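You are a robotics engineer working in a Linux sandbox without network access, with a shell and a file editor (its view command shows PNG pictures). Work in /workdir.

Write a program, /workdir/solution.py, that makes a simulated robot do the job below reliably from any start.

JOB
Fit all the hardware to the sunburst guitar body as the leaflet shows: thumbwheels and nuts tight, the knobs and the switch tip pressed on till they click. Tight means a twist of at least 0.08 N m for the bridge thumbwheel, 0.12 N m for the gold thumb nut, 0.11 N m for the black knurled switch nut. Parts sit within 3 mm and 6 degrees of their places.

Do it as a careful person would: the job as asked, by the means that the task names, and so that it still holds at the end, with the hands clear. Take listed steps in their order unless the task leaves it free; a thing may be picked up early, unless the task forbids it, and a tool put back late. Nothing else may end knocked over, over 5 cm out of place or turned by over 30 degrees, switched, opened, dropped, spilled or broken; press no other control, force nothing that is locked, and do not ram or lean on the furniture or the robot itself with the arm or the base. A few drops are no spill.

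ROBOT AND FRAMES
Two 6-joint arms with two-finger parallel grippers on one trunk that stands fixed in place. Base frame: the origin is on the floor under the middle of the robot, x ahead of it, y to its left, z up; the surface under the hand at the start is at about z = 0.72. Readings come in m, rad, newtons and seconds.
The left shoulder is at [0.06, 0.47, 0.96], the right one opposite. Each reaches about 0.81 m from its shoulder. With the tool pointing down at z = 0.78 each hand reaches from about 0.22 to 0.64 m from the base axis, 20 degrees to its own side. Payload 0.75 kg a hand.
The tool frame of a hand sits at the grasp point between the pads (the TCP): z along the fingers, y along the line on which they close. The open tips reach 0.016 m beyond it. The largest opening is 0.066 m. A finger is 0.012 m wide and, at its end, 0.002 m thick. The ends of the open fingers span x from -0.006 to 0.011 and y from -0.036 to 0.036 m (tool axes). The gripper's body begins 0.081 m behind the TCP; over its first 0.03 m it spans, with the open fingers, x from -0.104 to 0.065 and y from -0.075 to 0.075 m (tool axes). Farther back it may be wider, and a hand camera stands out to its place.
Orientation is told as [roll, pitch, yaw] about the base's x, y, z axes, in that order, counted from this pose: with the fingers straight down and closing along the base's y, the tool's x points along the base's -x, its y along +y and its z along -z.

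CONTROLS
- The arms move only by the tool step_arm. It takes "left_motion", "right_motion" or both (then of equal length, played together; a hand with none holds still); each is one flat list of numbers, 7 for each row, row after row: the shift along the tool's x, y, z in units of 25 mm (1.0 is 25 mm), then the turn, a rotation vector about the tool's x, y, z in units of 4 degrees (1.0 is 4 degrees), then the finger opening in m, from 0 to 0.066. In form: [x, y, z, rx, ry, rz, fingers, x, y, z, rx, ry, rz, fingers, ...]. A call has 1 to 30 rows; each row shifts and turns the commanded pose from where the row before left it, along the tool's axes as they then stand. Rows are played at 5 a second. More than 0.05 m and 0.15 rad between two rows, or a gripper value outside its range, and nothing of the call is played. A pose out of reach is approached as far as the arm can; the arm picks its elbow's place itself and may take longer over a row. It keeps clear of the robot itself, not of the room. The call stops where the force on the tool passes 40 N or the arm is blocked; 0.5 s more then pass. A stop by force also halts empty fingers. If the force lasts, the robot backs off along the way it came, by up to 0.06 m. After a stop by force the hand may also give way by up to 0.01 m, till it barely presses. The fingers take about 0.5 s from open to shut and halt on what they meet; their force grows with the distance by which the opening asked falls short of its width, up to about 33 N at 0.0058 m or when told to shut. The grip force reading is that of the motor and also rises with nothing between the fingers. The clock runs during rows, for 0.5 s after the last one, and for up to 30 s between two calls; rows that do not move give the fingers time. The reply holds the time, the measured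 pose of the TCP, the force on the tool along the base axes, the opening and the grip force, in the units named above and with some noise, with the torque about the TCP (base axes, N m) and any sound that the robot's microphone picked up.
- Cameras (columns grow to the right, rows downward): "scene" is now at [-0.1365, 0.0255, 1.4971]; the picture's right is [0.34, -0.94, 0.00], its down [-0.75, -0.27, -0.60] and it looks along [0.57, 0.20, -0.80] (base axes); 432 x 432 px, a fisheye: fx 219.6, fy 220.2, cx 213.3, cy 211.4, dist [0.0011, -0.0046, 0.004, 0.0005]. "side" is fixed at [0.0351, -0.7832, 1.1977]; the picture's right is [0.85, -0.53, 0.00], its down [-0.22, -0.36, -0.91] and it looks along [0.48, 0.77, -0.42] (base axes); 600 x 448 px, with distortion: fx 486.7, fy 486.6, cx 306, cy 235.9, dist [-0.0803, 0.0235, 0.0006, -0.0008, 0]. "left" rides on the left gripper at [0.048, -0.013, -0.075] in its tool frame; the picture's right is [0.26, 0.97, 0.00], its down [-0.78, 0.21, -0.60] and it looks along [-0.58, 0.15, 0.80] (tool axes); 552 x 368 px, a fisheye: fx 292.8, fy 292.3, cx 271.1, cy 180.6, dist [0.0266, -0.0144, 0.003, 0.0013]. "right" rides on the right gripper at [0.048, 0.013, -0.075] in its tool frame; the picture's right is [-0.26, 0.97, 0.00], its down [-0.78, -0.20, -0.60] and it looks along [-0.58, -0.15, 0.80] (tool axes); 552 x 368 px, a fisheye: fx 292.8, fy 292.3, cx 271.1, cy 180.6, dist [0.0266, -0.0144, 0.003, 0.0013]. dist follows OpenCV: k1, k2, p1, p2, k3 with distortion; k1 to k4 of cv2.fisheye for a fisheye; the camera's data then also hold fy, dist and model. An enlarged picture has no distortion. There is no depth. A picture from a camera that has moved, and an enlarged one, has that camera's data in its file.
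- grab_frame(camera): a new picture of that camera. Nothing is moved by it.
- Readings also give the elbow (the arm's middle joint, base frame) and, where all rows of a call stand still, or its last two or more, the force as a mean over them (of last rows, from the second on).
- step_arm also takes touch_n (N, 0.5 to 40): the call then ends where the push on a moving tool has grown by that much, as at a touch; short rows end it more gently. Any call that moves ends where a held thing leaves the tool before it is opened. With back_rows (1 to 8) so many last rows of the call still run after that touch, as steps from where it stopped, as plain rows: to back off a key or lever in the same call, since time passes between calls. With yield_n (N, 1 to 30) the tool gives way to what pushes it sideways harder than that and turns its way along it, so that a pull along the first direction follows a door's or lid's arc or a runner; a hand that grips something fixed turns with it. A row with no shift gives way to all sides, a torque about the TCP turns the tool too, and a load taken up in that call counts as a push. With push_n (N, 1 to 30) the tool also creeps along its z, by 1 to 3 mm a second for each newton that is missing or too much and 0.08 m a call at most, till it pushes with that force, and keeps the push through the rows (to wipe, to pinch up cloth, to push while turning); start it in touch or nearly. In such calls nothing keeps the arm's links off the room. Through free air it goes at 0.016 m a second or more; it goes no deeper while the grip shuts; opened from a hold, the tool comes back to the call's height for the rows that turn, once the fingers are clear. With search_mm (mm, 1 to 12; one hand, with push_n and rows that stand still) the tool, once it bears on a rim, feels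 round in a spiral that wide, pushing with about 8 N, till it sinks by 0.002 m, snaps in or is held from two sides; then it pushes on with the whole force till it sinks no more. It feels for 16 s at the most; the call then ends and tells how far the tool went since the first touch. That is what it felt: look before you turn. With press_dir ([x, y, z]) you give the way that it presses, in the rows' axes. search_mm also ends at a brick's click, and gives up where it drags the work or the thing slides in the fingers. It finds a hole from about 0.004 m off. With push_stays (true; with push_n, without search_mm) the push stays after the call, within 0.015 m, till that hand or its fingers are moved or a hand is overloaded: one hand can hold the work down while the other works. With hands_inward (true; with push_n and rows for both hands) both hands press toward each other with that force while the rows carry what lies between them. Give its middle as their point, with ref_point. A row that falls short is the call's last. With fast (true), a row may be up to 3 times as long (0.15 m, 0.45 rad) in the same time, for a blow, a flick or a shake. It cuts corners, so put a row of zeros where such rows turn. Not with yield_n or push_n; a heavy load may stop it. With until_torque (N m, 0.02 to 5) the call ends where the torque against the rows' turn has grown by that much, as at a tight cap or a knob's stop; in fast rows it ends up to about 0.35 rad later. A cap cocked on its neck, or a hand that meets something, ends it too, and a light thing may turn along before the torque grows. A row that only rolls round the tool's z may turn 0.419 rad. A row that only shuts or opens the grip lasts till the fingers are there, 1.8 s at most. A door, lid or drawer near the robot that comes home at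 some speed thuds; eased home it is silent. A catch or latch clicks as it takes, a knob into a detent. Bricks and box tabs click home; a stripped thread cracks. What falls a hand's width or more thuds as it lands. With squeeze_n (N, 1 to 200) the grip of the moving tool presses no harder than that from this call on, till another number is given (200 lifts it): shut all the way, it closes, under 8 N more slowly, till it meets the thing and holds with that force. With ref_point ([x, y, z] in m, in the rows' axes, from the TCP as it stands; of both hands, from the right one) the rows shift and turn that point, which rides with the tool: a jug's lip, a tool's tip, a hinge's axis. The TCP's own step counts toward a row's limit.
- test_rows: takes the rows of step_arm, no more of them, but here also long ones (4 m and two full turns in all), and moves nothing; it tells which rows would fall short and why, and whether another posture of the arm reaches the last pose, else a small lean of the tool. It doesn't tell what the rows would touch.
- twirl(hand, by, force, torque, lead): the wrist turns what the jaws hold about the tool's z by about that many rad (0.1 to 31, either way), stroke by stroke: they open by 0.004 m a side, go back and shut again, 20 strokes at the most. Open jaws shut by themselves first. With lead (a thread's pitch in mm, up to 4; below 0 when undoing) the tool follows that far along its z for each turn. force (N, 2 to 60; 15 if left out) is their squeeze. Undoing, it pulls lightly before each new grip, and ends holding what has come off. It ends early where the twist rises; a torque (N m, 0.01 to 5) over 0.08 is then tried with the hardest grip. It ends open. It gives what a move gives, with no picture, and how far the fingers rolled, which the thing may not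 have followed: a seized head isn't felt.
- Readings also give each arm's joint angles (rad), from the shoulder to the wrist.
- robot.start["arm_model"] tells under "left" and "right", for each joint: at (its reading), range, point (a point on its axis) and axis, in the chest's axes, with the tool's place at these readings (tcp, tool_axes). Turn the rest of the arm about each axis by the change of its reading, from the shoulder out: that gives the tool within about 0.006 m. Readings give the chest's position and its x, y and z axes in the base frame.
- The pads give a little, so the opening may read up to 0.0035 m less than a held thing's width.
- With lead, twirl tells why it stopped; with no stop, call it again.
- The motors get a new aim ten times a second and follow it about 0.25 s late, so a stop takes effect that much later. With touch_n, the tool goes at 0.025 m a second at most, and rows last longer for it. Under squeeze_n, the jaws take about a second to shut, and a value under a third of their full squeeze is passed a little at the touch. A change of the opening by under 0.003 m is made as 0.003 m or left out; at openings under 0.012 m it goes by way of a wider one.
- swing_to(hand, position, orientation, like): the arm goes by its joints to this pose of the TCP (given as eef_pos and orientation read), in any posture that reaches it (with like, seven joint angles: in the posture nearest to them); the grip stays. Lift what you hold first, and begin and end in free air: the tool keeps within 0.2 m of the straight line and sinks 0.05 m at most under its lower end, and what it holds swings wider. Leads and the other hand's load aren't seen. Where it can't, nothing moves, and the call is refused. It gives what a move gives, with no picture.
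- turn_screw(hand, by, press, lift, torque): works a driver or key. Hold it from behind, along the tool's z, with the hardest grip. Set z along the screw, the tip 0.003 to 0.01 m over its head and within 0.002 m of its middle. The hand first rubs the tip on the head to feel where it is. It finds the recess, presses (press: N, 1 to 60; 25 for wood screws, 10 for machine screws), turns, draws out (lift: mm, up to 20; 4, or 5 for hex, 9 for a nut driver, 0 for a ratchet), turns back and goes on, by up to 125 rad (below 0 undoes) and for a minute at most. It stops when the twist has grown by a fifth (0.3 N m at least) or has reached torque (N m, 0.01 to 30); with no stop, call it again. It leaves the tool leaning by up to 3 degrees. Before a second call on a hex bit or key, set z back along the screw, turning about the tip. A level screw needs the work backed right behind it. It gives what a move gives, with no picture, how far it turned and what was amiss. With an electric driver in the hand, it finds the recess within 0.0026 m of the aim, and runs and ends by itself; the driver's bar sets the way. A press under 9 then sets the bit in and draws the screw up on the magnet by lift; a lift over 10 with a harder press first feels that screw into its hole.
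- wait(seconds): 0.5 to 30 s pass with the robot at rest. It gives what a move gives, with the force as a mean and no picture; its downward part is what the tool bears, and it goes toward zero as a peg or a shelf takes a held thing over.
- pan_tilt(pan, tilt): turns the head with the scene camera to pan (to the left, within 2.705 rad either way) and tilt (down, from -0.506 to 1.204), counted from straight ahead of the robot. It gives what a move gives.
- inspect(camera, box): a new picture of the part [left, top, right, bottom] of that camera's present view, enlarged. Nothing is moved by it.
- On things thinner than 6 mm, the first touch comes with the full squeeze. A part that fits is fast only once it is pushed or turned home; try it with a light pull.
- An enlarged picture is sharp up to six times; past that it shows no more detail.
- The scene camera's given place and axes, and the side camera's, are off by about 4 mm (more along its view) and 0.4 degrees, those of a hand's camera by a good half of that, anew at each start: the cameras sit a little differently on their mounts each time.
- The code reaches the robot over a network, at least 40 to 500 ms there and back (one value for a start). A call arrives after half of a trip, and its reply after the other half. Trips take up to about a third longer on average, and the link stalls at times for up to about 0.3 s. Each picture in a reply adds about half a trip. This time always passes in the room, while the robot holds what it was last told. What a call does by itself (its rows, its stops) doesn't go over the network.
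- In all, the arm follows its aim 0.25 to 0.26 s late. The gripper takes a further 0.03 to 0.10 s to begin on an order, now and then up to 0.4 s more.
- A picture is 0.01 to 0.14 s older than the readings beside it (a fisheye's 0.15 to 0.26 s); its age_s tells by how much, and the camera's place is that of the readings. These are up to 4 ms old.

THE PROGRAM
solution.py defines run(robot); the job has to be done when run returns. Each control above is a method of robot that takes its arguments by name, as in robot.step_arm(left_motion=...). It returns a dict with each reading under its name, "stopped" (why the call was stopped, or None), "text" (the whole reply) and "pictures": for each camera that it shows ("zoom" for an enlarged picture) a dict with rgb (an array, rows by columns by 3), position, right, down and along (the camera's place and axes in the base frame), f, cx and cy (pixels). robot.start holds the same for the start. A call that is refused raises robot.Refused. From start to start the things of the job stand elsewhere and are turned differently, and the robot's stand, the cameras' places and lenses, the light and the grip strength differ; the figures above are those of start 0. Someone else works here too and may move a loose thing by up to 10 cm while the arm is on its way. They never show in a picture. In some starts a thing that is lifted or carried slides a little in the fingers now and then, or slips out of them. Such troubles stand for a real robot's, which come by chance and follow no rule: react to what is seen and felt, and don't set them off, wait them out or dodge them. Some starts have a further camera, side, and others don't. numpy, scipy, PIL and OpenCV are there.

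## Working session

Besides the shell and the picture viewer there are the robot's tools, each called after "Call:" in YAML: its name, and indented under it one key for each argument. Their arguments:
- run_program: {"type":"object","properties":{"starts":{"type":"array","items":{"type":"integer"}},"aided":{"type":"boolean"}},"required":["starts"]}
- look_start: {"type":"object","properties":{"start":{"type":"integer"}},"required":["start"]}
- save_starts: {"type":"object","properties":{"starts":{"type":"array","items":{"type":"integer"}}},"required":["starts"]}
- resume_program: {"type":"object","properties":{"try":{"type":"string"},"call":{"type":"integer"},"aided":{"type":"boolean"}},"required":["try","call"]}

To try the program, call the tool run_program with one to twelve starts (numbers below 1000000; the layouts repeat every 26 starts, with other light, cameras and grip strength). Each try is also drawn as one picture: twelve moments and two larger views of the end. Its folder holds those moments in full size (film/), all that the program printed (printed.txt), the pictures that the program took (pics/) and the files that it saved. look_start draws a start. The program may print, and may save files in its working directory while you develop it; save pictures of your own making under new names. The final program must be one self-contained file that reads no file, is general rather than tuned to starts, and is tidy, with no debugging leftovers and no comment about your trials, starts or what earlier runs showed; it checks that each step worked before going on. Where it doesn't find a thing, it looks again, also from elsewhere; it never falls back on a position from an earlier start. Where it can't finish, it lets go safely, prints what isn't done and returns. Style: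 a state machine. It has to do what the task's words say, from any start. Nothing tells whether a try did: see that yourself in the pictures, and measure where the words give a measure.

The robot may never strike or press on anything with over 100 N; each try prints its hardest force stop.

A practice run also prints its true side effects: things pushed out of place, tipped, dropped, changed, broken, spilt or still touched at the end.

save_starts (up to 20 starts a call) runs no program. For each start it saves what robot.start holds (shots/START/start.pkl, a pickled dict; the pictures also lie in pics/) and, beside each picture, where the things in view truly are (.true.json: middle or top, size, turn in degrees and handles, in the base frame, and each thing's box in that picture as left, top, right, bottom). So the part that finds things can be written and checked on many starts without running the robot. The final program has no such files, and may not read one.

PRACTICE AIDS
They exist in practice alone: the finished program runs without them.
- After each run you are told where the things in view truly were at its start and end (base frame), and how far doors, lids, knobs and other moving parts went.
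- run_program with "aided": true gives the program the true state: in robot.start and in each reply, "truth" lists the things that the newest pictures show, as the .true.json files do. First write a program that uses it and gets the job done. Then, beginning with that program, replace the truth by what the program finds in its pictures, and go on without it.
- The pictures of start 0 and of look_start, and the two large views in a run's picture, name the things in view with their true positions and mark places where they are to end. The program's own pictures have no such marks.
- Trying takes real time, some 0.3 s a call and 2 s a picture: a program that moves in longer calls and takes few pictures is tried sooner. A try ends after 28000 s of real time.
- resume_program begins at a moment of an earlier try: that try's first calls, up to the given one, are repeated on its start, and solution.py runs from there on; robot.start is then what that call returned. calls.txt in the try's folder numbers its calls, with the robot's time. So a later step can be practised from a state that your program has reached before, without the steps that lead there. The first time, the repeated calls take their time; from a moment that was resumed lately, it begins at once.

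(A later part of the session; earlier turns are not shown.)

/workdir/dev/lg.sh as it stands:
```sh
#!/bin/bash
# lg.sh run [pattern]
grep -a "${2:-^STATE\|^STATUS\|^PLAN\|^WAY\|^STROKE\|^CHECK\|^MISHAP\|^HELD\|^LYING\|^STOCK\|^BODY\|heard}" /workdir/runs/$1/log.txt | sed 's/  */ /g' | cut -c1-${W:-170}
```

```bash
cd /workdir; cat src/d_models.py
```

```text
# ---------------------------------------------------------------- models (mm)

WOOD, FELT, LACQUER, DARK, CREAM, GOLD, STEEL, AMBER, WHITE, COPPER = range(10)
COLOURS = {WOOD: ((0.33, 0.78, 0.05), (0.2, 0.3, 0.5)), FELT: ((0.05, 0.05, -0.2), (0.2, 0.3, 0.5)),
           LACQUER: ((1.25, 0.8, -0.1), (0.45, 0.7, 0.5)), DARK: ((0.15, 0.3, -0.23), (0.15, 0.27, 0.17)),
           CREAM: ((0.11, 0.47, 0.18), (0.11, 0.17, 0.11)), GOLD: ((0.55, 1.55, -0.1), (0.25, 0.42, 0.25)),
           STEEL: ((0.16, 0.36, 0.0), (0.15, 0.28, 0.3)), AMBER: ((0.66, 1.45, -0.03), (0.17, 0.33, 0.15)),
           WHITE: ((0.06, 0.21, 0.21), (0.11, 0.17, 0.11)), COPPER: ((0.62, 0.77, -0.19), (0.17, 0.22, 0.14))}
WOOD_RGB = np.array([198.0, 145.0, 87.0])


def colour_likeness(f, colour):
    mean, width = COLOURS[colour]
    off = (f - np.float32(mean)) / np.float32(width)
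    return np.exp(-0.5 * dot(off, off)) - 0.3


BOARD_HALF, MAT_HALF, BOARD_THICK, MAT_THICK = (175, 450), (165, 235), 9, 2
NEAR_EDGE, TABLE_HALF, LEAFLET_FOOT = 0.2, 0.225, 0.205
BODY_TOP, BODY_OFFSET, PEG_HEIGHT = 44.7, (0, 6), 8
BODY_OUTLINE = np.array([
    (-59.7, 222.6), (-77.0, 218.1), (-94.1, 212.6), (-110.1, 204.3), (-125.2, 194.2), (-138.5, 181.7),
    (-149.7, 167.3), (-157.8, 150.9), (-163.1, 133.5), (-165.0, 115.5), (-163.9, 97.1), (-160.3, 78.9),
    (-154.0, 61.4), (-146.8, 44.1), (-138.2, 27.6), (-129.6, 11.7), (-120.6, -4.6), (-110.0, -19.4),
    (-105.7, -37.5), (-111.1, -55.5), (-117.4, -72.9), (-120.2, -91.4), (-126.9, -108.5), (-135.3, -125.5),
    (-134.5, -144.5), (-130.6, -163.3), (-119.0, -178.4), (-103.1, -189.3), (-81.6, -186.4), (-69.4, -169.2),
    (-61.8, -151.3), (-55.2, -136.4), (-43.7, -128.7), (-28.5, -141.0), (-9.4, -146.0), (9.0, -145.3),
    (27.0, -145.8), (45.1, -143.0), (59.7, -150.3), (69.7, -166.8), (75.2, -184.5), (79.4, -201.9),
    (83.9, -219.5), (90.0, -235.3), (110.5, -245.8), (127.5, -230.2), (135.6, -211.6), (139.6, -192.9),
    (140.9, -174.1), (140.0, -155.3), (137.1, -136.9), (132.0, -119.1), (125.4, -101.8), (119.0, -84.7),
    (113.4, -67.1), (110.6, -49.2), (112.7, -32.0), (117.9, -15.5), (125.4, 0.5), (133.9, 16.6),
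    (142.5, 33.0), (150.5, 50.0), (157.5, 67.6), (162.6, 86.0), (165.6, 104.9), (166.1, 124.1),
    (163.8, 143.0), (156.8, 161.9), (140.4, 170.0), (124.7, 165.6), (106.0, 161.7), (86.3, 164.8),
    (69.9, 174.6), (55.9, 186.8), (42.6, 199.2), (28.2, 211.1), (11.9, 219.9), (-5.7, 224.1),
    (-23.8, 225.7), (-41.9, 224.7)])
CAVITIES = ((0, 46.1, 35.5, 19.45), (0, 0, 33.3, 8.1), (0, -46.1, 35.5, 19.45), (0, -106.4, 25, 30))
CAVITY_DEPTH = 14
JACK_HOLE = (-88.7, 186.3)
POSTS = ((-37.1, 102.0), (37.1, 102.0))
STUDS = ((-41.1, 149.2), (41.1, 149.2))
POTS = ((-88.1, 48.0), (-92.3, 118.8), (-133.5, 75.3), (-131.7, 145.9))
SWITCH = (86.2, -90.9)
ROUND = box_core(0, 0)


def hull_core(points):
    hull = cv2.approxPolyDP(cv2.convexHull(np.float32(points)), 3.0, True)[:, 0].astype(float)
    return hull if cv2.contourArea(np.float32(hull), True) > 0 else hull[::-1]


def depth_in_body(points):
    return np.array([cv2.pointPolygonTest(np.float32(BODY_OUTLINE), (float(x), float(y)), True) for x, y in points])


def board_shape():
    """The work board with its mat; the origin is the middle of the board's top."""
    shape = Shape(step=6.0)
    shape.mark(box_core(*BOARD_HALF), 0, 0, contrast=(0, 0.3, 1))
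    shape.mark(box_core(*MAT_HALF), 0, MAT_THICK, contrast=(0, -0.3, -1))
    shape.edges[:, 14:] *= -1
    shape.solid(box_core(*BOARD_HALF), 0, -BOARD_THICK, 0)
    grid = np.mgrid[-160:161:32, -430:431:22].reshape(2, -1).T.astype(float)
    for colour, where in ((WOOD, abs(grid[:, 1]) > MAT_HALF[1] + 8), (FELT, abs(grid[:, 1]) < MAT_HALF[1] - 8)):
        shape.paint(np.c_[grid[where], np.full(where.sum(), 2)], UP, 32 * 22, colour)
    return shape


def body_shape():
    """The bare guitar body; the origin is the middle of the narrow cavity, on the top."""
    shape = Shape(step=2.5)
    ring = BODY_OUTLINE
    for _ in range(2):
        middle = (9 * (ring + np.roll(ring, -1, 0)) - np.roll(ring, 1, 0) - np.roll(ring, -2, 0)) / 16
        ring = np.stack([ring, middle], 1).reshape(-1, 2)
    along = np.roll(ring, -1, 0) - np.roll(ring, 1, 0)
    shape.rim(np.c_[ring, unit(along)[:, ::-1] * (1, -1), np.linalg.norm(along, axis=1) / 2], 0, 1, 6.0,
              contrast=(-0.3, 0, 1))
    for x, y, half_x, half_y in CAVITIES:
        shape.mark(box_core(half_x, half_y, (x, y)), 0, 0, contrast=(1, 0.3, 0))
    shape.circle(7.25, 0, JACK_HOLE, contrast=(0.5, 0.3, 1))
    grid = np.mgrid[-160:161:20, -240:221:20].reshape(2, -1).T.astype(float)
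    grid = grid[(depth_in_body(grid) > 22) & ((abs(grid[:, 0]) > 40) | (grid[:, 1] > 70))]
    shape.paint(np.c_[grid, np.zeros(len(grid))], UP, 400, LACQUER)
    return shape


def body_solids():
    shape = Shape()
    for spans in (((0, 17), (72, 80)), ((56, 73), (16, 17)), ((16, 38), (54, 57)), ((37, 55),)):
        shape.solid(hull_core(np.vstack([BODY_OUTLINE[a:b] for a, b in spans])), 0, MAT_THICK - BODY_TOP, -0.5)
    return shape.solids


@functools.lru_cache(maxsize=None)
def body_relief(margin):
    """Heights of the body on a grid of 1 mm with the origin at (300, 300), grown sideways by a margin."""
    relief = np.full((600, 600), -2 * BODY_TOP, np.float32)
    cv2.fillPoly(relief, [np.int32(BODY_OUTLINE + 300.5)], 0)
    for x, y, half_x, half_y in CAVITIES:
        cv2.fillPoly(relief, [np.int32(box_core(half_x, half_y, (x, y)) + 300.5)], -CAVITY_DEPTH)
    return cv2.dilate(relief, np.ones((2 * margin + 1,) * 2, np.uint8)) * MM


def fittings_shape():
    """What stands on the bare body: posts, studs, pot shafts and the switch."""
    shape = Shape(step=1.0)
    for at in POSTS:
        shape.cylinder(4.5, 0, 1.8, at=at)
        shape.cylinder(2.5, 1.8, 8.1, at=at, foot=False)
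        shape.cylinder(2.0, 8.1, 21.1, at=at, chamfer=0.8, foot=False)
    for at in STUDS:
        shape.cylinder(6.95, 0, 2.7, at=at)
        shape.cylinder(3.0, 2.7, 22.1, at=at, chamfer=1.0, foot=False)
    for at in POTS:
        shape.prism(polygon_core(6.6, 6, at), 0, 0, 1.4)
        shape.cylinder(3.0, 1.4, 13.2, at=at, chamfer=0.7, foot=False)
    shape.cylinder(5.5, 0, 9.1, at=SWITCH, chamfer=1.0)
    shape.cylinder(2.0, 9.1, 23.1, at=SWITCH, chamfer=0.8, foot=False)
    return shape


def ring_nut_shape(radius, height, bore, side, top):
    shape = Shape(0.8)
    shape.cylinder(radius, 0, height, side, top, hole=(ROUND, bore), mirror=side is None)
    shape.circle(bore, height)
    return shape


def cap_nut_shape():
    shape = Shape(0.8)
    shape.cylinder(7.87, 0, 9, GOLD)
    shape.cylinder(7.4, 9, 10.2, GOLD, GOLD, foot=False)
    shape.circle(3.3, 0, facing=-1)
    return shape


def tip_shape():
    shape = Shape(0.7)
    shape.cylinder(5, 0, 17, CREAM, CREAM, rounding=4.7)
    return shape


def knob_shape(colour):
    shape = Shape(1.0)
    shape.cylinder(11.9, 0, 15.2, colour, colour, rounding=2.9, hole=(ROUND, 6))
    shape.circle(6, 15.3)
    shape.paint_level(ROUND, 6, 15.3, GOLD)
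    shape.paint_level(ROUND, 11.9, 0, colour, facing=-1)
    return shape


def jack_shape():
    shape = Shape(1.0)
    shape.cylinder(7, 0, 18, STEEL)
    shape.cylinder(11, 18, 20, None, STEEL)
    shape.cylinder(7.5, 20, 28, STEEL, STEEL, foot=False)
    shape.circle(3.1, 28.2)
    return shape


def bridge_shape():
    shape = Shape(1.4)
    shape.block(45, 7, 5.2, 0.9, 10.2, None, STEEL, chamfer=0.8, mirror=True)
    for end in (-1, 1):
        shape.circle(2.4, 10.2, (end * 37, 0))
    for i in range(6):
        shape.block(3.8, 2.35, 0.5, 10.2, 14, GOLD, GOLD, ((i - 2.5) * 10.4, 0), rounding=0.5, foot=False)
    return shape


def tailpiece_shape():
    shape = Shape(1.6)
    shape.block(52, 9.5, 7.2, 2, 12, GOLD, GOLD, chamfer=2)
    for end in (-1, 1):
        shape.circle(3.4, 12, (end * 41, 0))
    return shape


def ring_shape():
    shape = Shape(1.6)
    shape.block(44.3, 23.4, 0.6, 0, 8.3, CREAM, CREAM, rounding=0.5, hole=(box_core(35.9, 19.8), 0))
    shape.mark(box_core(34.4, 18.3), 1.5, 8.3)
    shape.solids = []
    for side in (-1, 1):
        shape.solid(box_core(44.3, 1.8, (0, side * 21.6)), 0, 0, 8.3)
        shape.solid(box_core(4.2, 23.4, (side * 40.1, 0)), 0, 0, 8.3)
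        for end in (-1, 1):
            shape.circle(1.7, 8.6, (end * 40.1, side * 18))
    return shape


def twin_shape(colour):
    shape = Shape(1.8)
    shape.block(34.7, 18.3, 0.6, 0, 12.3, rounding=0.8, mirror=True)
    for side in (-1, 1):
        shape.block(35, 9.5, 9.2, 12.3, 26.7, colour, colour, (0, side * 9.5), chamfer=0.6)
        for i in range(6):
            shape.circle(2.3, 27, ((i - 2.5) * 10, side * 9.5))
    return shape


def coil_shape():
    shape = Shape(1.5)
    shape.block(33, 7.8, 0.4, 0, 1.5, rounding=0.3)
    shape.block(32, 7.6, 7.3, 1.5, 24.2, COPPER)
    shape.block(33, 7.8, 0.4, 24.2, 26, None, DARK, rounding=0.3)
    for i in range(6):
        shape.circle(2.25, 26.4, ((i - 2.5) * 10, 0))
    return shape


def cover_shape():
    shape = Shape(1.5)
    shape.block(35.8, 10.65, 3.3, 0, 13.7, WHITE, WHITE, rounding=0.4)
    return shape


# Sections of a finger: z, then its extent in x, and in y from the tip's inner face.
FINGER = ((16.0, -1.8, 8.2, -0.07, 1.6), (-24.0, -16.0, 16.0, 3.9, 19.7), (-42.0, -23.0, 30.0, 5.7, 27.0))


@functools.lru_cache(maxsize=80)
def fingers_shape(gap):
    """Both fingers in the tool's axes, their tips a gap apart."""
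    shape = Shape(step=1.0)
    for side in (1, -1):
        tip, root, base = ((np.array([(low, inner, z), (high, inner, z), (high, outer, z), (low, outer, z)])
                            + (0, gap / 2, 0)) * (1, side, 1) for z, low, high, inner, outer in FINGER)
        for near, far in ((tip, root), (root, base), (base, base - (0, 0, 39))):
            normals = unit(np.cross(np.roll(near, -1, 0) - near, near - far)) * side
            shape.solids.append(np.vstack([np.c_[normals, dot(normals, near)], (0, 0, 1, near[0, 2]),
                                           (0, 0, -1, -far[0, 2])]) * (1, 1, 1, MM))
            for i in range(4 if near is tip else 0):
                shape.line(tip[i], root[i], normals[i - 1], normals[i], contrast=(0, 0, 1))
                shape.line(tip[i], tip[(i + 1) % 4], normals[i], UP, contrast=(0, 0, 1))
    return shape


class Kind:
    """A kind of part: its size, where the fingers take it, and the leans (degrees) in which it can lie."""

    def __init__(self, name, shape, half_x, half_y, height, grip_low, grip_width=None, leans=()):
        self.name, self.shape, self.leans = name, shape, np.array((0, *leans)) * DEG
        self.round = half_x == half_y
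        self.half, self.height = np.array([half_x, half_y]) * MM, height * MM
        self.grip_low, self.grip_width = grip_low * MM, (grip_width or 2 * half_y) * MM
        self.middle = np.array([0, 0, self.height / 2])
        self.radius = math.hypot(half_x, height / 2) * MM
        bounds = Shape()
        bounds.solid(*((ROUND, half_x + 0.1) if self.round else (box_core(half_x, half_y), 0)), 0, height)
        self.hull = bounds.solids[0]
        rim = polygon_core(half_x, 12) if self.round else box_core(half_x, half_y)
        self.corners = np.vstack([np.c_[rim, np.full(len(rim), z)] for z in (0, height)]) * MM
        edges = shape.edges[::2]
        a, b, rounded = edges[:, 6:9], edges[:, 9:12], edges[:, 12:13]
        skin = [edges[:, :3] + rounded * out for out in (a, b, unit(a + b))]
        self.skin = np.unique(np.vstack([*skin, np.zeros(3)]).round(4), axis=0)
        self.colour = np.bincount(shape.patches[:, 7].astype(int), shape.patches[:, 6]).argmax()

    def visible(self, cov):
        """A covariance of the part's pose without the spin, if that does not show."""
        keep = np.r_[np.ones(5), not self.round]
        return cov * np.outer(keep, keep)

    def unusual(self, leaning):
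        """A handicap for a lean: the slenderer a part, the likelier it lies on its side."""
        odds = 0.12 * math.log(1.3 * self.half[0] * 2 / self.height)
        return max(0.0, odds if leaning > 0.8 else 0.05 if leaning > 0.2 else -3 * odds)


KINDS = {kind.name: kind for kind in (
    Kind("pickup ring", ring_shape(), 44.3, 23.4, 8.3, 1.8),
    Kind("cream pickup", twin_shape(CREAM), 35, 19, 26.7, 19.5),
    Kind("black pickup", twin_shape(DARK), 35, 19, 26.7, 19.5),
    Kind("tailpiece", tailpiece_shape(), 52, 9.5, 12, 2.5),
    Kind("coil cover", cover_shape(), 35.8, 10.65, 13.7, 4),
    Kind("copper coil", coil_shape(), 33, 7.8, 26, 18),
    Kind("bridge", bridge_shape(), 45, 7, 14, 2),
    Kind("washer", ring_nut_shape(17, 1.6, 5.9, CREAM, CREAM), 17, 17, 1.6, 0.3),
    Kind("black knob", knob_shape(DARK), 11.9, 11.9, 15.2, 3, leans=(90, 180)),
    Kind("amber knob", knob_shape(AMBER), 11.9, 11.9, 15.2, 3, leans=(90, 180)),
    Kind("jack", jack_shape(), 11, 11, 28, 21.2, 15, leans=(77.5, 180)),
    Kind("thumb nut", cap_nut_shape(), 7.9, 7.9, 12, 2, leans=(90, 180)),
    Kind("switch nut", ring_nut_shape(8.15, 6, 5.8, DARK, DARK), 8.15, 8.15, 6, 1.3, leans=(90,)),
    Kind("thumbwheel", ring_nut_shape(9.05, 6.1, 2.8, None, STEEL), 9.05, 9.05, 6.1, 1.3, leans=(90,)),
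    Kind("switch tip", tip_shape(), 5, 5, 17, 3, leans=(90,)))}
COUNTS = {name: 1 + (name in ("pickup ring", "black knob", "amber knob", "thumb nut", "thumbwheel")) for name in KINDS}


class Part:
    """A piece of hardware. Its pose is kept in the frame of what bears it: board, body or a hand."""

    def __init__(self, kind, parent, local, find):
        self.kind, self.parent, self.local, self.find = kind, parent, local, find
        self.fitted, self.quality = False, 0.0
```

```bash
cd /workdir; cat src/f_world.py; cat src/h_find.py
```

```text
# ---------------------------------------------------------------- what is known of the world

class World:
    """One Gaussian estimate of the arms' and cameras' errors, the board, the body and the part in hand."""

    PLAY = 2.2e-3

    def __init__(self, start):
        chest = np.array(start["chest position"])
        self.chain = {side: Chain(start["arm_model"][side], chest) for side in SIDES}
        self.wide = {camera: View(start["pictures"][camera], camera) for camera in (*SIDES, "scene")}
        self.mount = {side: inv(tool_reading(start, side)) @ self.wide[side].read for side in SIDES}
        mount = [2.5 * MM] * 3 + [0.3 * DEG] * 3
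        blocks = {"head": [4 * MM] * 3 + [0.5 * DEG] * 3, "board": [0.08, 0.08, 3 * MM, 1.0 * DEG],
                  "body": [0.08, 0.08, 1.0 * DEG], "part": [0.0] * 6}
        for side in SIDES:
            blocks.update({(side, "offset"): np.array([1.5, 1.5, 1.5, 2.5, 2.5, 2.5]) * DEG,
                           (side, "play"): [self.PLAY] * 6, (side, "mount"): mount})
        ends = np.cumsum([len(b) for b in blocks.values()])
        self.at = {name: slice(end - len(b), end) for (name, b), end in zip(blocks.items(), ends)}
        self.x, self.cov = np.zeros(ends[-1]), np.diag(np.concatenate(list(blocks.values())) ** 2)
        self.x[self.at["board"]] = 0.5, 0.02, 0.729, 0
        self.x[self.at["body"]] = 0.5 + BODY_OFFSET[0] * MM, 0.02 + BODY_OFFSET[1] * MM, 0
        for i in (0, 1):
            a, b = self.at["board"].start + i, self.at["body"].start + i
            self.cov[a, b] = self.cov[b, a] = 0.08 ** 2 - 0.5 * (4 * MM) ** 2
        self.board_shape, self.body_shape, self.fittings = board_shape(), body_shape(), fittings_shape()
        self.body_solids = body_solids()
        self.parts, self.tracked, self.joints = [], None, {}

    def board(self, x=None):
        *place, turn = (self.x if x is None else x)[self.at["board"]]
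        return pose(rot_z(turn), place)

    def body(self, x=None):
        x = self.x if x is None else x
        *place, turn = x[self.at["body"]]
        return pose(rot_z(turn), (*place, x[self.at["board"]][2] + BODY_TOP * MM))

    def support(self, points, margin=0):
        """The height of table, board, mat or body under points, each grown sideways by a margin (mm)."""
        board, body = self.board(), self.body()
        flat = abs(carry(inv(board), points)[:, :2]) / MM - margin
        level = np.select([(flat < MAT_HALF).all(1), (flat < BOARD_HALF).all(1)], [MAT_THICK, 0], -BOARD_THICK)
        cell = np.clip(carry(inv(body), points)[:, :2] / MM + 300.5, 0, 599).astype(int)
        return np.maximum(board[2, 3] + level * MM, body[2, 3] + body_relief(max(margin, 0))[cell[:, 1], cell[:, 0]])

    def settled(self, kind, T):
        """A part's pose, raised or lowered until it touches what lies under it."""
        points = carry(T, kind.skin)
        return shift(z=(self.support(points) - points[:, 2]).max()) @ T

    def offsets(self, side, x=None):
        x = self.x if x is None else x
        return x[self.at[side, "offset"]] + x[self.at[side, "play"]]

    def tool(self, side, joints, x=None):
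        """The true pose of a hand for the joint angles that it reads."""
        return self.chain[side].forward(joints + self.offsets(side, x))

    def lens(self, side, x=None):
        """The true pose of a hand's camera in its tool frame."""
        return self.mount[side] @ nudge((self.x if x is None else x)[self.at[side, "mount"]])

    def eye(self, view, x=None):
        if view.camera == "scene":
            return view.read @ nudge((self.x if x is None else x)[self.at["head"]])
        return self.tool(view.camera, view.joints, x) @ self.lens(view.camera, x)

    def view(self, picture, camera, gap=0.0):
        view = View(picture, camera)
        if camera != "scene":
            view.joints, view.gap = self.chain[camera].inverse(view.read @ inv(self.mount[camera])), gap
        return view

    def loosen(self, name, deviations):
        block = self.at[name]
        self.cov[block, block] += np.diag(np.square(deviations))

    def moved(self, side, change):
        """Joints that have moved have lost part of their former play."""
        keep = np.ones(len(self.x))
        block = self.at[side, "play"]
        keep[block] = np.exp(-np.abs(change).sum() / 0.6) * np.where(abs(change) > 1e-3, 0.97, 1)
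        self.x *= keep
        self.cov *= np.outer(keep, keep)
        self.loosen((side, "play"), self.PLAY * np.sqrt(1 - keep[block] ** 2))

    def frame(self, name, x=None):
        if name in SIDES:
            return self.tool(name, self.joints[name], x)
        return self.board(x) if name == "board" else self.body(x)

    def pose_of(self, part):
        return self.frame(part.parent) @ part.local

    def loose(self, kind=None):
        return [part for part in self.parts if not part.fitted and kind in (None, part.kind)]

    def track(self, part, cov, parent=None):
        """Makes a part the one that is estimated, with a covariance in its own axes."""
        if parent:
            part.parent, part.local = parent, inv(self.frame(parent)) @ self.pose_of(part)
        block, self.tracked = self.at["part"], part
        self.cov[block], self.cov[:, block] = 0, 0
        self.cov[block, block] = part.kind.visible(cov)

    def seen_from(self, view, name, x=None):
        """A frame's pose in the camera of a view."""
        if name == view.camera:
            return inv(self.lens(name, x))
        return inv(self.eye(view, x)) @ self.frame(name, x)

    def screens(self, view, but=None, margin=1.2 * MM, parts=None):
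        """What may hide things in a view: the fingers and the parts."""
        screens = Solids()
        if view.camera != "scene":
            screens.add(fingers_shape(round(view.gap / MM)).solids, inv(self.lens(view.camera)), margin)
        axis = view.rays(view.size / 2)
        field = math.acos((view.rays(np.array([(0, 0), (1, 0), (0, 1), (1, 1)]) * view.size) @ axis).min())
        frames = {name: self.seen_from(view, name) for name in {part.parent for part in self.parts}}
        for part in self.parts if parts is None else parts:
            T = frames[part.parent] @ part.local
            middle = carry(T, part.kind.middle)
            near = math.acos(unit(middle) @ axis) < field + 1.3 * part.kind.radius / np.linalg.norm(middle)
            if part is not but and near:
                screens.add([part.kind.hull], T, margin if but is None else 0.3 * margin)
        return screens

    def fixed_sights(self, view):
        """The body, its fittings and the board as far as the view shows them, the longest first."""
        screens, body = self.screens(view), self.seen_from(view, "body")
        on_body = lambda x: self.seen_from(view, "body", x)
        standing = Solids().add(self.fittings.solids, body, 1 * MM)
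        bulk = Solids().add(self.body_solids, body, 6 * MM)
        sights = [Sight(view, self.body_shape, on_body, screens.joined(standing), 0.3 * MM),
                  Sight(view, self.board_shape, lambda x: self.seen_from(view, "board", x),
                        screens.joined(bulk), 0.6 * MM)]
        if view.focus[0] > 2500 * inv(body)[2, 3]:
            sights.append(Sight(view, self.fittings, on_body, screens, 0.1 * MM))
        lengths = [sight.edges(sight.place(self.x))[3].sum() for sight in sights]
        return [sights[i] for i in np.argsort(lengths)[::-1] if lengths[i] > 60]

    def part_sight(self, view):
        part = self.tracked
        screens = self.screens(view, but=part)
        if part.parent != "board":
            body = self.seen_from(view, "body")
            screens.add(self.fittings.solids + self.body_solids, body, 0.3 * MM)
        place = lambda x: self.seen_from(view, part.parent, x) @ part.local @ nudge(x[self.at["part"]])
        return Sight(view, part.kind.shape, place, screens)

    def doubt(self, sight, cov):
        """By how many pixels a sight's edges may lie off where they are expected."""
        points = sight.edges(sight.place(self.x))[0]
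        if len(points) < 4:
            return 0.0
        D = sight.motion(self.x, np.flatnonzero(np.diag(cov)))
        cov, worst = D @ cov @ D.T, 0.0
        for point in points[::1 + len(points) // 5]:
            across = np.cross(np.eye(3), unit(point))
            rows = across @ np.hstack([np.eye(3), np.cross(np.eye(3), point).T])
            worst = max(worst, math.sqrt(np.trace(rows @ cov @ rows.T)) / np.linalg.norm(point))
        return worst * sight.view.focus[0]

    def fit(self, sights, cov):
        """The state that lays the sights' edges on their pictures; the first one leads the search."""
        doubt = self.doubt(sights[0], cov)
        start = search(sights[0], self.x, cov, 0.6) if doubt > 5 else None
        x, cov = refine(sights, self.x, cov, start, (12, 7, 4) if doubt > 5 else (8, 4))
        note_update(self, sights, doubt, x)  #D
        return x, cov

    def accept(self, x, cov):
        if self.tracked:
            self.tracked.local = self.tracked.local @ nudge(x[self.at["part"]])
        x[self.at["part"]] = 0
        self.x, self.cov = x, cov

    def update(self, sights):
        """Takes in those sights that are borne out; tells whether any is."""
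        while sights:
            estimate = self.fit(sights, self.cov)
            good = [sight for sight in sights if sight.match >= 0.33]
            if len(good) == len(sights):
                self.accept(*estimate)
                return True
            sights = good or sights[1:]
        return False

    def follow(self, sight, jumps):
        """Takes in a sight of the tracked part, allowing for ever larger jumps until it fits well."""
        best, block = (0.0, None), self.at["part"]
        for rank, jump in enumerate(jumps):
            cov = self.cov.copy()
            cov[block, block] += self.tracked.kind.visible(jump)
            estimate = self.fit([sight], cov)
            if sight.match - 0.05 * rank > best[0]:
                best = sight.match - 0.05 * rank, estimate
            if best[0] > 0.6:
                break
        sight.match = best[0]
        self.tracked.quality = sight.quality(best[1][0]) if best[1] else 0.0
        if best[0] > 0.36:
            self.accept(*best[1])
        return best[0] > 0.36

    def find_body(self, sight):
        """Looks for the body farther and farther from where it was; tells whether it is found."""
        block = self.at["body"]
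        starts = [(0, 0, 3), (0, 0, 12)] + [(x, y, 22) for x in (0, -55, 55) for y in (0, -55, 55)]
        for x, y, doubt in starts:
            mean, cov = self.x.copy(), self.cov.copy()
            mean[block] += x * MM, y * MM, 0
            cov[block, block] += np.diag([doubt * MM, doubt * MM, 0.4 * doubt * DEG]) ** 2
            estimate = refine([sight], mean, cov, search(sight, mean, cov), (12, 7, 4))
            if sight.match > 0.5 and sight.length > 400:
                trace("BODY moved", (estimate[0] - self.x)[block] * 1e3, sight.match)  #D
                self.accept(*estimate)
                return True
        trace("BODY not found")  #D
        return False

    def take_in(self, view, jumps=()):
        """Updates from what is fixed in a view, then, given jumps, from the tracked part.

        Tells whether that part is seen or, without jumps, whether the body is not missing.
        """
        self.balance_colours(view)
        sights = self.fixed_sights(view)
        self.update(sights)
        missed = [s for s in sights if s.shape is self.body_shape and view.fisheye and s.length > 600 and s.match < 0.4]
        seen = not missed or self.find_body(missed[0])
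        if jumps:
            sights.append(self.part_sight(view))
            seen = self.follow(sights[-1], jumps)
        show(sights, self.x, self.tracked.kind.name if self.tracked else "")  #D
        return seen

    def balance_colours(self, view):
        """Undoes a picture's own white balance: by the board's wood, or else by the camera's last wide picture."""
        uv = (np.indices((16, 16)).reshape(2, -1).T + 0.5) / 16 * view.size
        rays, board = view.rays(uv), self.seen_from(view, "board")
        points = rays * (board[:3, 3] @ board[:3, 2] / np.minimum(rays @ board[:3, 2], -1e-3))[:, None]
        x, y = abs(carry(inv(board), points)[:, :2].T) / MM
        screens = self.screens(view).add(self.body_solids, self.seen_from(view, "body"), 5 * MM)
        wood = (x < BOARD_HALF[0] - 5) & (MAT_HALF[1] + 5 < y) & (y < BOARD_HALF[1] - 5) & ~screens.hide(points)
        wide = self.wide[view.camera]
        if wood.sum() > (8 if view.fisheye else 30):
            view.tint(WOOD_RGB / np.maximum(np.median(sample(view.rgb, uv[wood]), 0), 10))
        elif not view.fisheye:
            view.tint((sample(wide.smooth, wide.project(rays)).mean(0) + 1) / (sample(view.rgb, uv).mean(0) + 1))
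        if view.fisheye:
            self.wide[view.camera] = view

    def finger_sight(self, view):
        return Sight(view, fingers_shape(view.gap / MM), lambda x: inv(self.lens(view.camera, x)), None, 0.15 * MM)


# ---------------------------------------------------------------- finding parts

SURE = 0.56


def at_rest(T, sideways, turn):
    """The covariance, in its own axes, of a part that rests at T on something level."""
    level = np.kron(np.eye(2), T[:3, :3])
    return level.T @ spread(np.array([1, 1, 0.15]) * sideways, np.array([0.1, 0.1, 1]) * turn) @ level


class Tile:
    """A view to search for parts in, with its camera's place on the board and what hides things from it."""

    def __init__(self, world, view):
        self.world, self.view = world, view
        self.place = inv(world.board()) @ world.eye(view)
        self.screens = world.screens(view, parts=[part for part in world.parts if part.fitted])
        self.screens.add(world.body_solids, world.seen_from(view, "body"), -1.5 * MM)

    def eye(self):
        return self.world.board() @ self.place


class Plan:
    """A tile redrawn as if from straight above, with 1 mm to the pixel at one height."""

    def __init__(self, tile, height, size=340):
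        self.tile, eye, view = tile, tile.eye(), tile.view
        down, ray = pose(np.diag([1.0, -1.0, -1.0]), eye[:3, 3]), eye[:3, :3] @ view.rays(view.size / 2)
        self.centre = eye[:3, 3] + ray * (height - eye[2, 3]) / ray[2]
        middle = carry(inv(down), self.centre) / MM
        origin = size / 2 - middle[:2]
        grid = np.dstack([*(np.indices((size, size))[::-1] - origin[:, None, None]), np.full((size, size), middle[2])])
        uv = view.project(grid @ (inv(eye) @ down)[:3, :3].T)
        self.view = View({"rgb": sample(view.smooth, uv, cv2.BORDER_REPLICATE), "f": middle[2], "cx": origin[0],
                          "cy": origin[1], "right": down[:3, 0], "down": down[:3, 1], "along": down[:3, 2],
                          "position": eye[:3, 3]}, "plan")
        points = carry(down, grid.reshape(-1, 3) * MM)
        ground = np.float32(tile.world.support(points).reshape(size, size) - height)
        self.view.pixel_map("edges", 0)[cv2.morphologyEx(ground, cv2.MORPH_GRADIENT, np.ones((7, 7))) > 0] *= 0.25
        backdrop = cv2.medianBlur(np.uint8(np.clip(self.view.smooth, 0, 255)), 51)
        off = (self.view.pixel_map("features", 0) - features(np.float32(backdrop))) / np.float32((0.09, 0.17, 0.13))
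        self.foreground = 0.6 - np.exp(-0.5 * dot(off, off))
        on_table = (points[:, 0] > NEAR_EDGE) & (abs(carry(inv(tile.world.board()), points)[:, 0]) < TABLE_HALF)
        self.free = np.uint8(view.inside(uv, 10) & (abs(ground) < 0.016) & on_table.reshape(size, size))

    def occupy(self, kind, T):
        rim = cv2.convexHull(np.int32(self.view.project(carry(inv(self.view.read) @ T, kind.corners))))
        cv2.fillConvexPoly(self.free, rim, 0)

    def likeness(self, kind, T, level):
        """How well a part's edges and colours fit, for each shift of it from a pose at the centre."""
        view = self.view
        sight, T = Sight(view, kind.shape, None), inv(view.read) @ T
        _, uv, normal, length, _ = sight.edges(T)
        spots, area, colours = sight.patches(T)
        weights = np.c_[normal[:, 0] ** 2 - normal[:, 1] ** 2, 2 * normal.prod(1)] * (length / length.sum())[:, None]
        layers = [(view.pixel_map("edges", level)[..., i], uv, weights[:, i]) for i in (0, 1)]
        layers += [(view.pixel_map(c, level), view.project(spots[colours == c]), 0.6 * area[colours == c] / area.sum())
                   for c in set(colours)]
        if kind.round:
            layers.append((self.foreground, view.project(spots), 0.4 * area / area.sum()))
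        half, total = int((1.3 * kind.radius / MM + 8) / 2 ** level), 0.0
        for image, uv, weight in layers:
            kernel = np.zeros((2 * half + 1,) * 2, np.float32)
            cell = np.clip(np.round((uv - view.size / 2) / 2 ** level).astype(int) + half, 0, 2 * half)
            np.add.at(kernel, (cell[:, 1], cell[:, 0]), weight)
            total = total + cv2.filter2D(image, -1, kernel, borderType=cv2.BORDER_CONSTANT)
        return total

    def rough_poses(self, kind, leaning):
        """The poses at which a part with this lean fits best."""
        level = 0 if kind.round else 1
        turns = np.arange(0, 180, 6) if level else np.arange(0, 360, 15) if math.sin(leaning) > 0.5 else [0]
        poses = [resting(kind, self.centre, turn * DEG, leaning) for turn in turns]
        scores = np.array([self.likeness(kind, T, level) for T in poses])
        best = scores.max(0) * self.free[::2 ** level, ::2 ** level]
        for _ in range(3 + 4 * kind.round):
            row, column = np.unravel_index(best.argmax(), best.shape)
            if best[row, column] < 0.36:
                break
            T = poses[scores[:, row, column].argmax()]
            step = (np.array([column, row]) * 2 ** level - self.view.size / 2) * (1, -1)
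            yield shift(*(step * (self.view.read[2, 3] - T[2, 3] - kind.height) / self.view.focus)) @ T
            cv2.circle(best, (int(column), int(row)), int(kind.half[1] / MM * (0.5 if leaning else 1.5)) // 2 ** level, 0, -1)


def resting(kind, point, turn, leaning):
    """A part's pose with its middle over a point of a level surface."""
    T = pose(rot_z(turn) @ rot_y(leaning), point) @ shift(*-kind.middle)
    return shift(z=point[2] - carry(T, kind.skin)[:, 2].min()) @ T


def rest_guesses(world, kind, T, eye):
    """Ways for a part that is seen about at T to rest there, each with its covariance."""
    top = carry(T, kind.middle) + UP * (kind.height / 2 if lean(T) < 1 else 0)
    bottom = carry(T, kind.skin)[:, 2].min()
    slid = lambda height: shift(*((eye - top) * (height - bottom) / (eye[2] - top[2]))) @ T
    heights = world.support(np.vstack([carry(T, kind.corners), carry(T, kind.middle)]))
    poses = [slid(height) for height in np.unique(heights)]
    if kind.name == "washer":
        poses.append(slid(heights[-1] + PEG_HEIGHT * MM))
    if 1 < lean(T) < 2:
        poses += [turned_about(P, carry(P, kind.middle), UP * math.pi) for P in poses]
    guesses = [(P, at_rest(P, 1.5, 8 if kind.round else 4)) for P in poses]
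    if lean(T) < 1 and 4 * MM < np.ptp(heights) < 20 * MM:
        uphill = unit((heights[:-1] - heights[:-1].mean()) @ carry(T, kind.corners) * (1, 1, 0))
        high = slid(heights.max())
        for angle in (14, 30) if kind.round else (8, 20):
            tipped = turned_about(high, carry(high, kind.middle), np.cross(uphill, UP) * angle * DEG)
            guesses.append((world.settled(kind, tipped), spread(1.5, 6)))
    return guesses


def spill(sight, kind, x):
    """How much of what surrounds a part's outline has the part's own colour."""
    T = sight.place(x)
    rim = cv2.convexHull(np.float32(sight.view.project(carry(T, kind.skin))))[:, 0]
    path = outline(rim[::1 + len(rim) // 12].astype(float), 2.5 * MM * sight.view.focus[0] / T[2, 3], 6.0)
    path = path[sight.view.inside(path[:, :2])]
    if not len(path):
        return 0.0
    f = features(sample(sight.view.smooth, path[:, :2]))
    return np.average(np.maximum(colour_likeness(f, kind.colour) - colour_likeness(f, WOOD), 0), weights=path[:, 4])


def oddness(world, kind, T):
    """How unlikely it is that a part rests in a pose: sunk in, afloat, overhanging or off its foot."""
    points, middle = carry(T, kind.skin), carry(T, kind.middle)[None]
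    sunk = (world.support(points, -3) - points[:, 2]).max() > 3.5 * MM
    afloat = (points[:, 2] - world.support(points, 3)).min() > 3.5 * MM
    overhanging = lean(T) < 4 * DEG and T[2, 3] - world.support(middle, 4)[0] > 5 * MM
    return 0.15 * (sunk or (afloat or overhanging) and kind.name != "washer") + kind.unusual(lean(T))


class Find:
    """A part fitted to the tiles that show it, and how well it explains them."""

    def __init__(self, tiles, kind, T, cov):
        self.kind, self.pose, sights, shown = kind, T, [], []
        for tile in tiles:
            seen, at = inv(tile.eye()) @ T, 6 + 2 * len(sights)
            if tile.view.inside(tile.view.project(seen[:3, 3]), -20):
                sight = Sight(tile.view, kind.shape, lambda x, seen=seen, at=at: shift(*x[at:at + 2]) @ seen @ nudge(x[:6]),
                              tile.screens, 0.15 * MM)
                share = sight.edges(seen)[3].sum() / Sight(tile.view, kind.shape, None).edges(seen, -300)[3].sum()
                if share > 0.55:
                    sights.append(sight)
                    shown.append(share ** 2)
        self.views, self.quality, self.merit, self.examined = sum(shown), 0.0, -1.0, False
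        if sights:
            prior = np.eye(6 + 2 * len(sights)) * (0.8 * MM) ** 2
            prior[:6, :6] = kind.visible(cov)
            x, _ = refine(sights, np.zeros(len(prior)), prior, None, (7, 4))
            fits = [sight.quality(x) - 0.6 * spill(sight, kind, x) for sight in sights]
            self.pose = T @ nudge(x[:6])
            self.quality = (np.dot(fits, shown) + 0.4 * 0.35) / (self.views + 0.4) - oddness(tiles[0].world, kind, self.pose)
            self.merit = (self.quality - 0.35) * kind.radius ** 0.4
            self.fits, self.sights, self.x = fits, sights, x  #D

    def overlaps(self, solids):
        inner = self.kind.middle + 0.6 * (np.vstack([self.kind.corners, self.kind.middle]) - self.kind.middle)
        return solids.distance(carry(self.pose, inner)).min() < 0


def best_set(finds, wanted):
    """The finds that explain the most without overlapping, and without more of a kind than are wanted."""
    finds = sorted(finds, key=lambda find: -find.merit)
    hulls = [Solids().add([find.kind.hull], find.pose) for find in finds]
    clash = np.array([[find.overlaps(hull) for hull in hulls] for find in finds]).reshape(len(finds), len(finds))
    clash |= clash.T

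    def greedy(chosen):
        for i, find in enumerate(finds):
            if sum(finds[j].kind is find.kind for j in chosen) < wanted[find.kind] and not clash[i, chosen].any():
                chosen.append(i)
        return chosen

    best = greedy([])
    for i, find in enumerate(finds):
        if i not in best and wanted[find.kind] > 0:
            other = greedy([i] + [j for j in best if not clash[i, j] and finds[j].kind is not find.kind])
            best = max(best, other, key=lambda chosen: sum(finds[j].merit for j in chosen))
    return [finds[i] for i in best]


def finds_of(kind, tiles, plans, thorough):
    """Fits a kind of part wherever a plan suggests it; if thorough, in every lean and after a finer search."""
    world, leans = tiles[0].world, sorted(kind.leans, key=kind.unusual)
    for leaning, plan in [(leaning, plan) for leaning in (leans if thorough else leans[:1]) for plan in plans]:
        tile = plan.tile
        for T in plan.rough_poses(kind, leaning) if plan.free.mean() > 0.04 else ():
            if thorough and kind.round:
                seen = inv(tile.eye()) @ T
                sight = Sight(tile.view, kind.shape, lambda x: seen @ nudge(x), tile.screens)
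                T = T @ nudge(search(sight, np.zeros(6), kind.visible(at_rest(T, 4 if leaning else 2.5, 10)), 0.6, 90))
            guesses = rest_guesses(world, kind, T, tile.eye()[:3, 3])
            if max(Find([tile], kind, *guess).quality for guess in guesses[:4]) > 0.33:
                find = max((Find(tiles, kind, *guess) for guess in guesses), key=lambda find: find.quality)
                for other in plans if find.quality > (0.76 if kind.radius < 0.02 else 0.58) and find.views > 1.3 else ():
                    other.occupy(kind, find.pose)
                yield find


def take_stock(world, tiles, kinds, thorough=False):
    """Searches tiles for some kinds of parts, and brings the world's loose parts up to date."""
    plans = [Plan(tile, frame[2, 3]) for tile in tiles for frame in (world.board(), world.body())]
    finds = []
    for part in world.loose():
        T = part.find.pose = world.pose_of(part)
        again = Find(tiles, part.kind, T, at_rest(T, 1.5, 3))
        finds.append(again if again.views > 0.8 else part.find)
    for kind, T in [(part.kind, world.pose_of(part)) for part in world.parts if part.fitted] + [
            (find.kind, find.pose) for find in finds if find.kind not in kinds and find.quality > SURE]:
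        for plan in plans:
            plan.occupy(kind, T)
    for kind in kinds:
        finds += finds_of(kind, tiles, plans, thorough)
    world.parts, world.tracked = [part for part in world.parts if part.fitted], None
    taken = Solids().add(world.fittings.solids, world.body(), 2 * MM)
    for part in world.parts:
        taken.add([part.kind.hull], world.pose_of(part))
    wanted = {kind: COUNTS[kind.name] - sum(part.kind is kind for part in world.parts) for kind in KINDS.values()}
    for find in best_set([find for find in finds if find.quality > 0.44 and not find.overlaps(taken)], wanted):
        parent = "body" if find.pose[2, 3] > world.body()[2, 3] - 0.02 else "board"
        world.parts.append(Part(find.kind, parent, inv(world.frame(parent)) @ find.pose, find))
    world.finds = finds  #D


def doubtful(world):
    """The kinds of which too few parts have been found for sure."""
    sure = [part.kind for part in world.parts if part.fitted or part.find.quality > SURE]
    return [kind for kind in KINDS.values() if sure.count(kind) < COUNTS[kind.name]]
```

```bash
cd /workdir; cat runs/019_start61/printed.txt | head -40; W=150 dev/lg.sh 019_start61 | head -110
```

```text
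thumbwheel: the fingers do not get round the part
thumbwheel: the fingers do not get round the part
thumbwheel: row 1 steps farther than a row can; nothing moved
thumbwheel: the part has left the fingers
thumbwheel: stopped in row 8 (left hand): the held thing left the tool; the commanded pose is now the measured one
Not done: thumbwheel, thumbwheel, bridge
Fitted: thumbwheel
time up
STATE SURVEY tries 0 real 0.0741 cpu 0.303 pic 0
STOCK 20 bridge boa [ 95 -310 0] 0 q0.60; switch tip boa [-186 -362 -4] 89 q0.77; black pickup boa [-54 293 0] 0 q0.57; switch nut boa [ 8 -295 0] 0 q
STATE NEXT tries 0 real 413 cpu 31.6 pic 30
STATE PLAN thumbwheel tries 0 real 413 cpu 31.6 pic 30
PLAN thumbwheel right from board [ 61.5 -269.6 0.1] lean 1.25 cost 0.464 13.6 tilt 15 exact True skew 0 gap 30.1 arc 0
STATE PICK thumbwheel tries 1 real 415 cpu 32 pic 30
LYING thumbwheel board True 0.547 [ -0.7 0.8 0.9 -10.7 17.4 0.5]
STATE CARRY thumbwheel tries 1 real 487 cpu 32.9 pic 35
STATUS xyz [ 25.5 -377.1 -13.9] axis [-0.2 0.6] yaw 48 q 0.797
HELD 16.6 [-1.3 0.4 0.3 7.1 -0.7 -1.9] 0.797
WAY body 0.46 12.7 [-100. 10. 0.]
STATE PLAN thumbwheel tries 1 real 531 cpu 33.2 pic 38
PLAN thumbwheel left from body [-100. 10. 0.] lean 0 cost 1.86 9.64 tilt 34 exact True skew 0 gap 30.1 arc 0
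STATE PICK thumbwheel tries 2 real 531 cpu 33.5 pic 38
LYING thumbwheel body True 0.945 [-1.3 0.5 1.5 -8.9 7. -0.6]
STATE CARRY thumbwheel tries 2 real 579 cpu 34.2 pic 42
STATUS xyz [-62.8 -91.6 25.3] axis [ 1.1 -0.5] yaw -44.8 q 1.1
HELD 16.6 [-2.3 0.2 1.7 -4.7 -0.1 3.2] 1.1
WAY goal 7.49 0 [ 37.1 102. 4.2]
STATE INSERT thumbwheel tries 2 real 582 cpu 34.4 pic 43
STATUS xyz [ 0.7 1.6 42.6] axis [-0.4 0.1] yaw 6.26 q 0.781
STATUS xyz [-1.5 -1.7 26.7] axis [ 0.1 -0.3] yaw 5.97 q 0.686
STATUS xyz [-0.1 -0.3 22.4] axis [ 0. -0.1] yaw 5.86 q 0.745
STATUS xyz [ 2.6 -1.6 21.9] axis [-0.6 0.2] yaw 5.88 q 0.759
STATUS xyz [ 0.1 -0.4 21.8] axis [-0. -0.1] yaw 5.78 q 0.786
STATUS xyz [ 0.7 -1. 18. ] axis [-0. 0.2] yaw 6.14 q 0.771
STATUS xyz [-0.2 0.6 10.6] axis [ 0. -0.1] yaw 6.05 q 0.743
STATUS xyz [-0.2 -0.3 5. ] axis [-0.1 -0.1] yaw 6.03 q 0.712
STATE RELEASE thumbwheel tries 2 real 704 cpu 35.6 pic 52
STATE CHECK thumbwheel tries 2 real 713 cpu 35.6 pic 52
CHECK thumbwheel seen True q 0.447 xyz [-0.3 1.3 5.4] axis [-0.5 1.2] yaw 6.02 fastened False
STATE REGRIP thumbwheel tries 3 real 721 cpu 35.9 pic 54
PLAN thumbwheel left from body [ 36.8 103.3 5.4] lean 1.29 cost 7.82 9.64 tilt 34 exact True skew 0 gap 26.1 arc 78
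MISHAP REGRIP the fingers do not get round the part
STATE RECOVER thumbwheel tries 4 real 756 cpu 36.7 pic 59
STATE CHECK thumbwheel tries 4 real 761 cpu 36.7 pic 59
CHECK thumbwheel seen True q 0.749 xyz [-0.9 -0. 5.2] axis [0.6 0.2] yaw 6.02 fastened False
STATE REGRIP thumbwheel tries 5 real 766 cpu 36.9 pic 61
PLAN thumbwheel left from body [ 36.2 102. 5.2] lean 0.581 cost 7.8 9.64 tilt 34 exact True skew 0 gap 26.1 arc 78
MISHAP REGRIP the fingers do not get round the part
STATE RECOVER thumbwheel tries 6 real 793 cpu 37.5 pic 66
STATE CHECK thumbwheel tries 6 real 797 cpu 37.5 pic 66
CHECK thumbwheel seen True q 0.718 xyz [-1. -0.1 5.3] axis [0.6 0.1] yaw 6.02 fastened False
STATE REGRIP thumbwheel tries 7 real 802 cpu 37.8 pic 68
PLAN thumbwheel left from body [ 36.1 101.9 5.3] lean 0.594 cost 7.8 9.64 tilt 34 exact True skew 0 gap 26.1 arc 78
STATE SCREW thumbwheel tries 7 real 835 cpu 38.4 pic 73
STROKE turned 78.2 stiff False z 4.66 [-1. -0.1] idle 1.56 q 0.74
STROKE turned 77.9 stiff False z 4.22 [-0.4 0.1] idle 0 q 1.06
STROKE turned 78.3 stiff False z 4.05 [-0.4 0.1] idle 1.57 q 1.06
STROKE turned 78.4 stiff True z 3.74 [-0.2 0.1] idle 0 q 1.04
MISHAP SCREW row 1 steps farther than a row can; nothing moved
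STATE RECOVER thumbwheel tries 8 real 973 cpu 39.1 pic 77
STATE CHECK thumbwheel tries 8 real 984 cpu 39.1 pic 77
CHECK thumbwheel seen True q 0.726 xyz [-0.4 0.2 3.9] axis [0.3 0.1] yaw -0.000159 fastened False
STATE REGRIP thumbwheel tries 9 real 989 cpu 39.3 pic 79
PLAN thumbwheel left from body [ 36.7 102.2 3.9] lean 0.313 cost 7.39 9.64 tilt 34 exact True skew 0 gap 26.1 arc 84
STATE SCREW thumbwheel tries 9 real 1018 cpu 39.9 pic 83
STROKE turned 84.3 stiff False z 3.63 [-0.6 -0. ] idle 1.67 q 0.756
STROKE turned 84 stiff False z 3.29 [-0.2 0.1] idle 0 q 1
STROKE turned 84.6 stiff False z 3.12 [-0.2 0.1] idle 1.68 q 1
STROKE turned 84.8 stiff False z 2.97 [-0.3 0. ] idle 3.36 q 1.03
STROKE turned 83.7 stiff False z 2.79 [-0.3 0. ] idle 5.02 q 1.03
STROKE turned 84.1 stiff False z 2.66 [-0.5 0. ] idle 0 q 0.996
STROKE turned 83.8 stiff False z 2.49 [-0.5 0. ] idle 1.66 q 0.996
STROKE turned 84.4 stiff False z 2.31 [-0.3 -0. ] idle 3.33 q 0.967
STROKE turned 3.8 stiff True z 2.26 [-0.1 0. ] idle 0 q 1
STROKE turned 47.3 stiff False z 2.16 [-0.1 0. ] idle 1.02 q 1
MISHAP SCREW the part has left the fingers
STATE RECOVER thumbwheel tries 10 real 1441 cpu 41.6 pic 93
STATE CHECK thumbwheel tries 10 real 1450 cpu 41.6 pic 93
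CHECK thumbwheel seen True q 0.392 xyz [-4.8 3.8 4.9] axis [-0.6 0.8] yaw 0.000475 fastened False
STATE PLAN thumbwheel tries 10 real 1455 cpu 42 pic 95
PLAN thumbwheel left from body [ 32.3 105.8 4.9] lean 0.966 cost 1.35 8.84 tilt 28 exact True skew 0 gap 30.1 arc 0
STATE PICK thumbwheel tries 11 real 1455 cpu 42.4 pic 95
LYING thumbwheel body True 0.853 [ 0.7 -1.5 -0.8 10.8 12.5 -0.2]
STATE CARRY thumbwheel tries 11 real 1500 cpu 43.2 pic 101
STATUS xyz [-8.8 8.2 7.1] axis [-0.1 -0.2] yaw -51.6 q 0.842
HELD 17.6 [ -1.9 0.2 -1.5 -17.8 -48.2 9.5] 0.842
WAY goal 8.38 0 [ 37.1 102. 4.2]
STATE INSERT thumbwheel tries 11 real 1505 cpu 43.4 pic 102
MISHAP INSERT stopped in row 8 (left hand): the held thing left the tool; the commanded pose is now the measured one
STATE RECOVER thumbwheel tries 12 real 1514 cpu 43.4 pic 102
STATE SEARCH thumbwheel tries 13 real 1520 cpu 43.4 pic 102
BODY moved [-11.8 9.2 66.2] 0.554
STOCK 19 tailpiece boa [ 124 -366 0] 0 q0.58; switch tip boa [-186 -362 -4] 89 q0.77; black pickup boa [-54 293 0] 0 q0.57; thumb nut boa [ 91 -450 0]
STOCK 19 tailpiece boa [ 124 -366 0] 0 q0.58; switch tip boa [-186 -362 -4] 89 q0.77; cream pickup boa [101 293 1] 0 q0.56; thumb nut boa [ 91 -450 0]
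STOCK 19 tailpiece boa [ 124 -366 0] 0 q0.58; switch tip boa [-186 -362 -4] 89 q0.77; thumb nut boa [ 91 -450 0] 0 q0.60; switch nut boa [ 9 -295 0] 0
STOCK 20 bridge boa [ 94 -310 0] 0 q0.60; tailpiece boa [ 124 -366 0] 0 q0.58; switch tip boa [-186 -362 -4] 89 q0.77; black pickup boa [-52 293 -1] 0
STOCK 19 bridge boa [ 94 -310 0] 0 q0.60; tailpiece boa [ 124 -366 0] 0 q0.58; switch tip boa [-186 -362 -4] 89 q0.77; black pickup boa [-52 293 -1] 0
STOCK 19 switch tip boa [-186 -362 -4] 89 q0.74; black pickup boa [-52 293 -1] 0 q0.51; switch nut boa [ 8 -295 0] 0 q0.57
STOCK 19 switch tip boa [-186 -362 -4] 89 q0.74; copper coil boa [-143 282 1] 1 q0.58; cream pickup boa [102 295 0] 0 q0.54; pickup ring boa [116 400 
STOCK 19 copper coil boa [-143 285 0] 3 q0.61; switch tip boa [-186 -362 -4] 89 q0.74; switch nut boa [ 8 -295 0] 0 q0.57
STOCK 19 switch tip boa [-186 -362 -4] 89 q0.74
STOCK 19 switch tip boa [-186 -362 -4] 89 q0.74; thumbwheel boa [ 140 -268 0] 1 q0.61
STOCK 19 switch tip boa [-186 -362 -4] 89 q0.74; thumbwheel boa [ 140 -268 0] 1 q0.61
STOCK 19 bridge boa [ 95 -310 1] 0 q0.62; switch tip boa [-186 -362 -4] 89 q0.84; thumbwheel boa [ 140 -267 0] 2 q0.59; switch nut boa [ 8 -295 0] 0 q
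STOCK 19 bridge boa [ 95 -310 1] 0 q0.62; switch tip boa [-186 -362 -4] 89 q0.66; jack boa [ 9 -417 0] 0 q0.57; black knob boa [-141 -419 -1] 0 q0.59;
STATE PLAN thumbwheel tries 13 real 2312 cpu 139 pic 196
PLAN thumbwheel right from board [ 139.6 -267.1 0.2] lean 2.1 cost 2.06 12.8 tilt 28 exact True skew 0 gap 30.1 arc 0
STATE PICK thumbwheel tries 14 real 2312 cpu 139 pic 196
LYING thumbwheel board True 0.854 [-0.5 -0.4 1. -0.7 2.7 -0. ]
STATE CARRY thumbwheel tries 14 real 2362 cpu 140 pic 200
STATUS xyz [ 91.8 -404.9 -12.2] axis [-0.1 -0.1] yaw 9.9 q 1.05
HELD 16.6 [-1.2 0.4 1.5 -6.6 -6.1 3.5] 1.05
WAY body 1.22 9.51 [-100. 10. 0.]
STATE PLAN thumbwheel tries 14 real 2404 cpu 141 pic 203
PLAN thumbwheel left from body [-100. 10. 0.] lean 0 cost 0.774 6.51 tilt 22 exact True skew 0 gap 30.1 arc 0
STATE GIVE_UP thumbwheel tries 15 real 2405 cpu 141 pic 203
STATE NEXT thumbwheel tries 0 real 2409 cpu 141 pic 203
STATE PLAN thumbwheel tries 0 real 2409 cpu 141 pic 203
```

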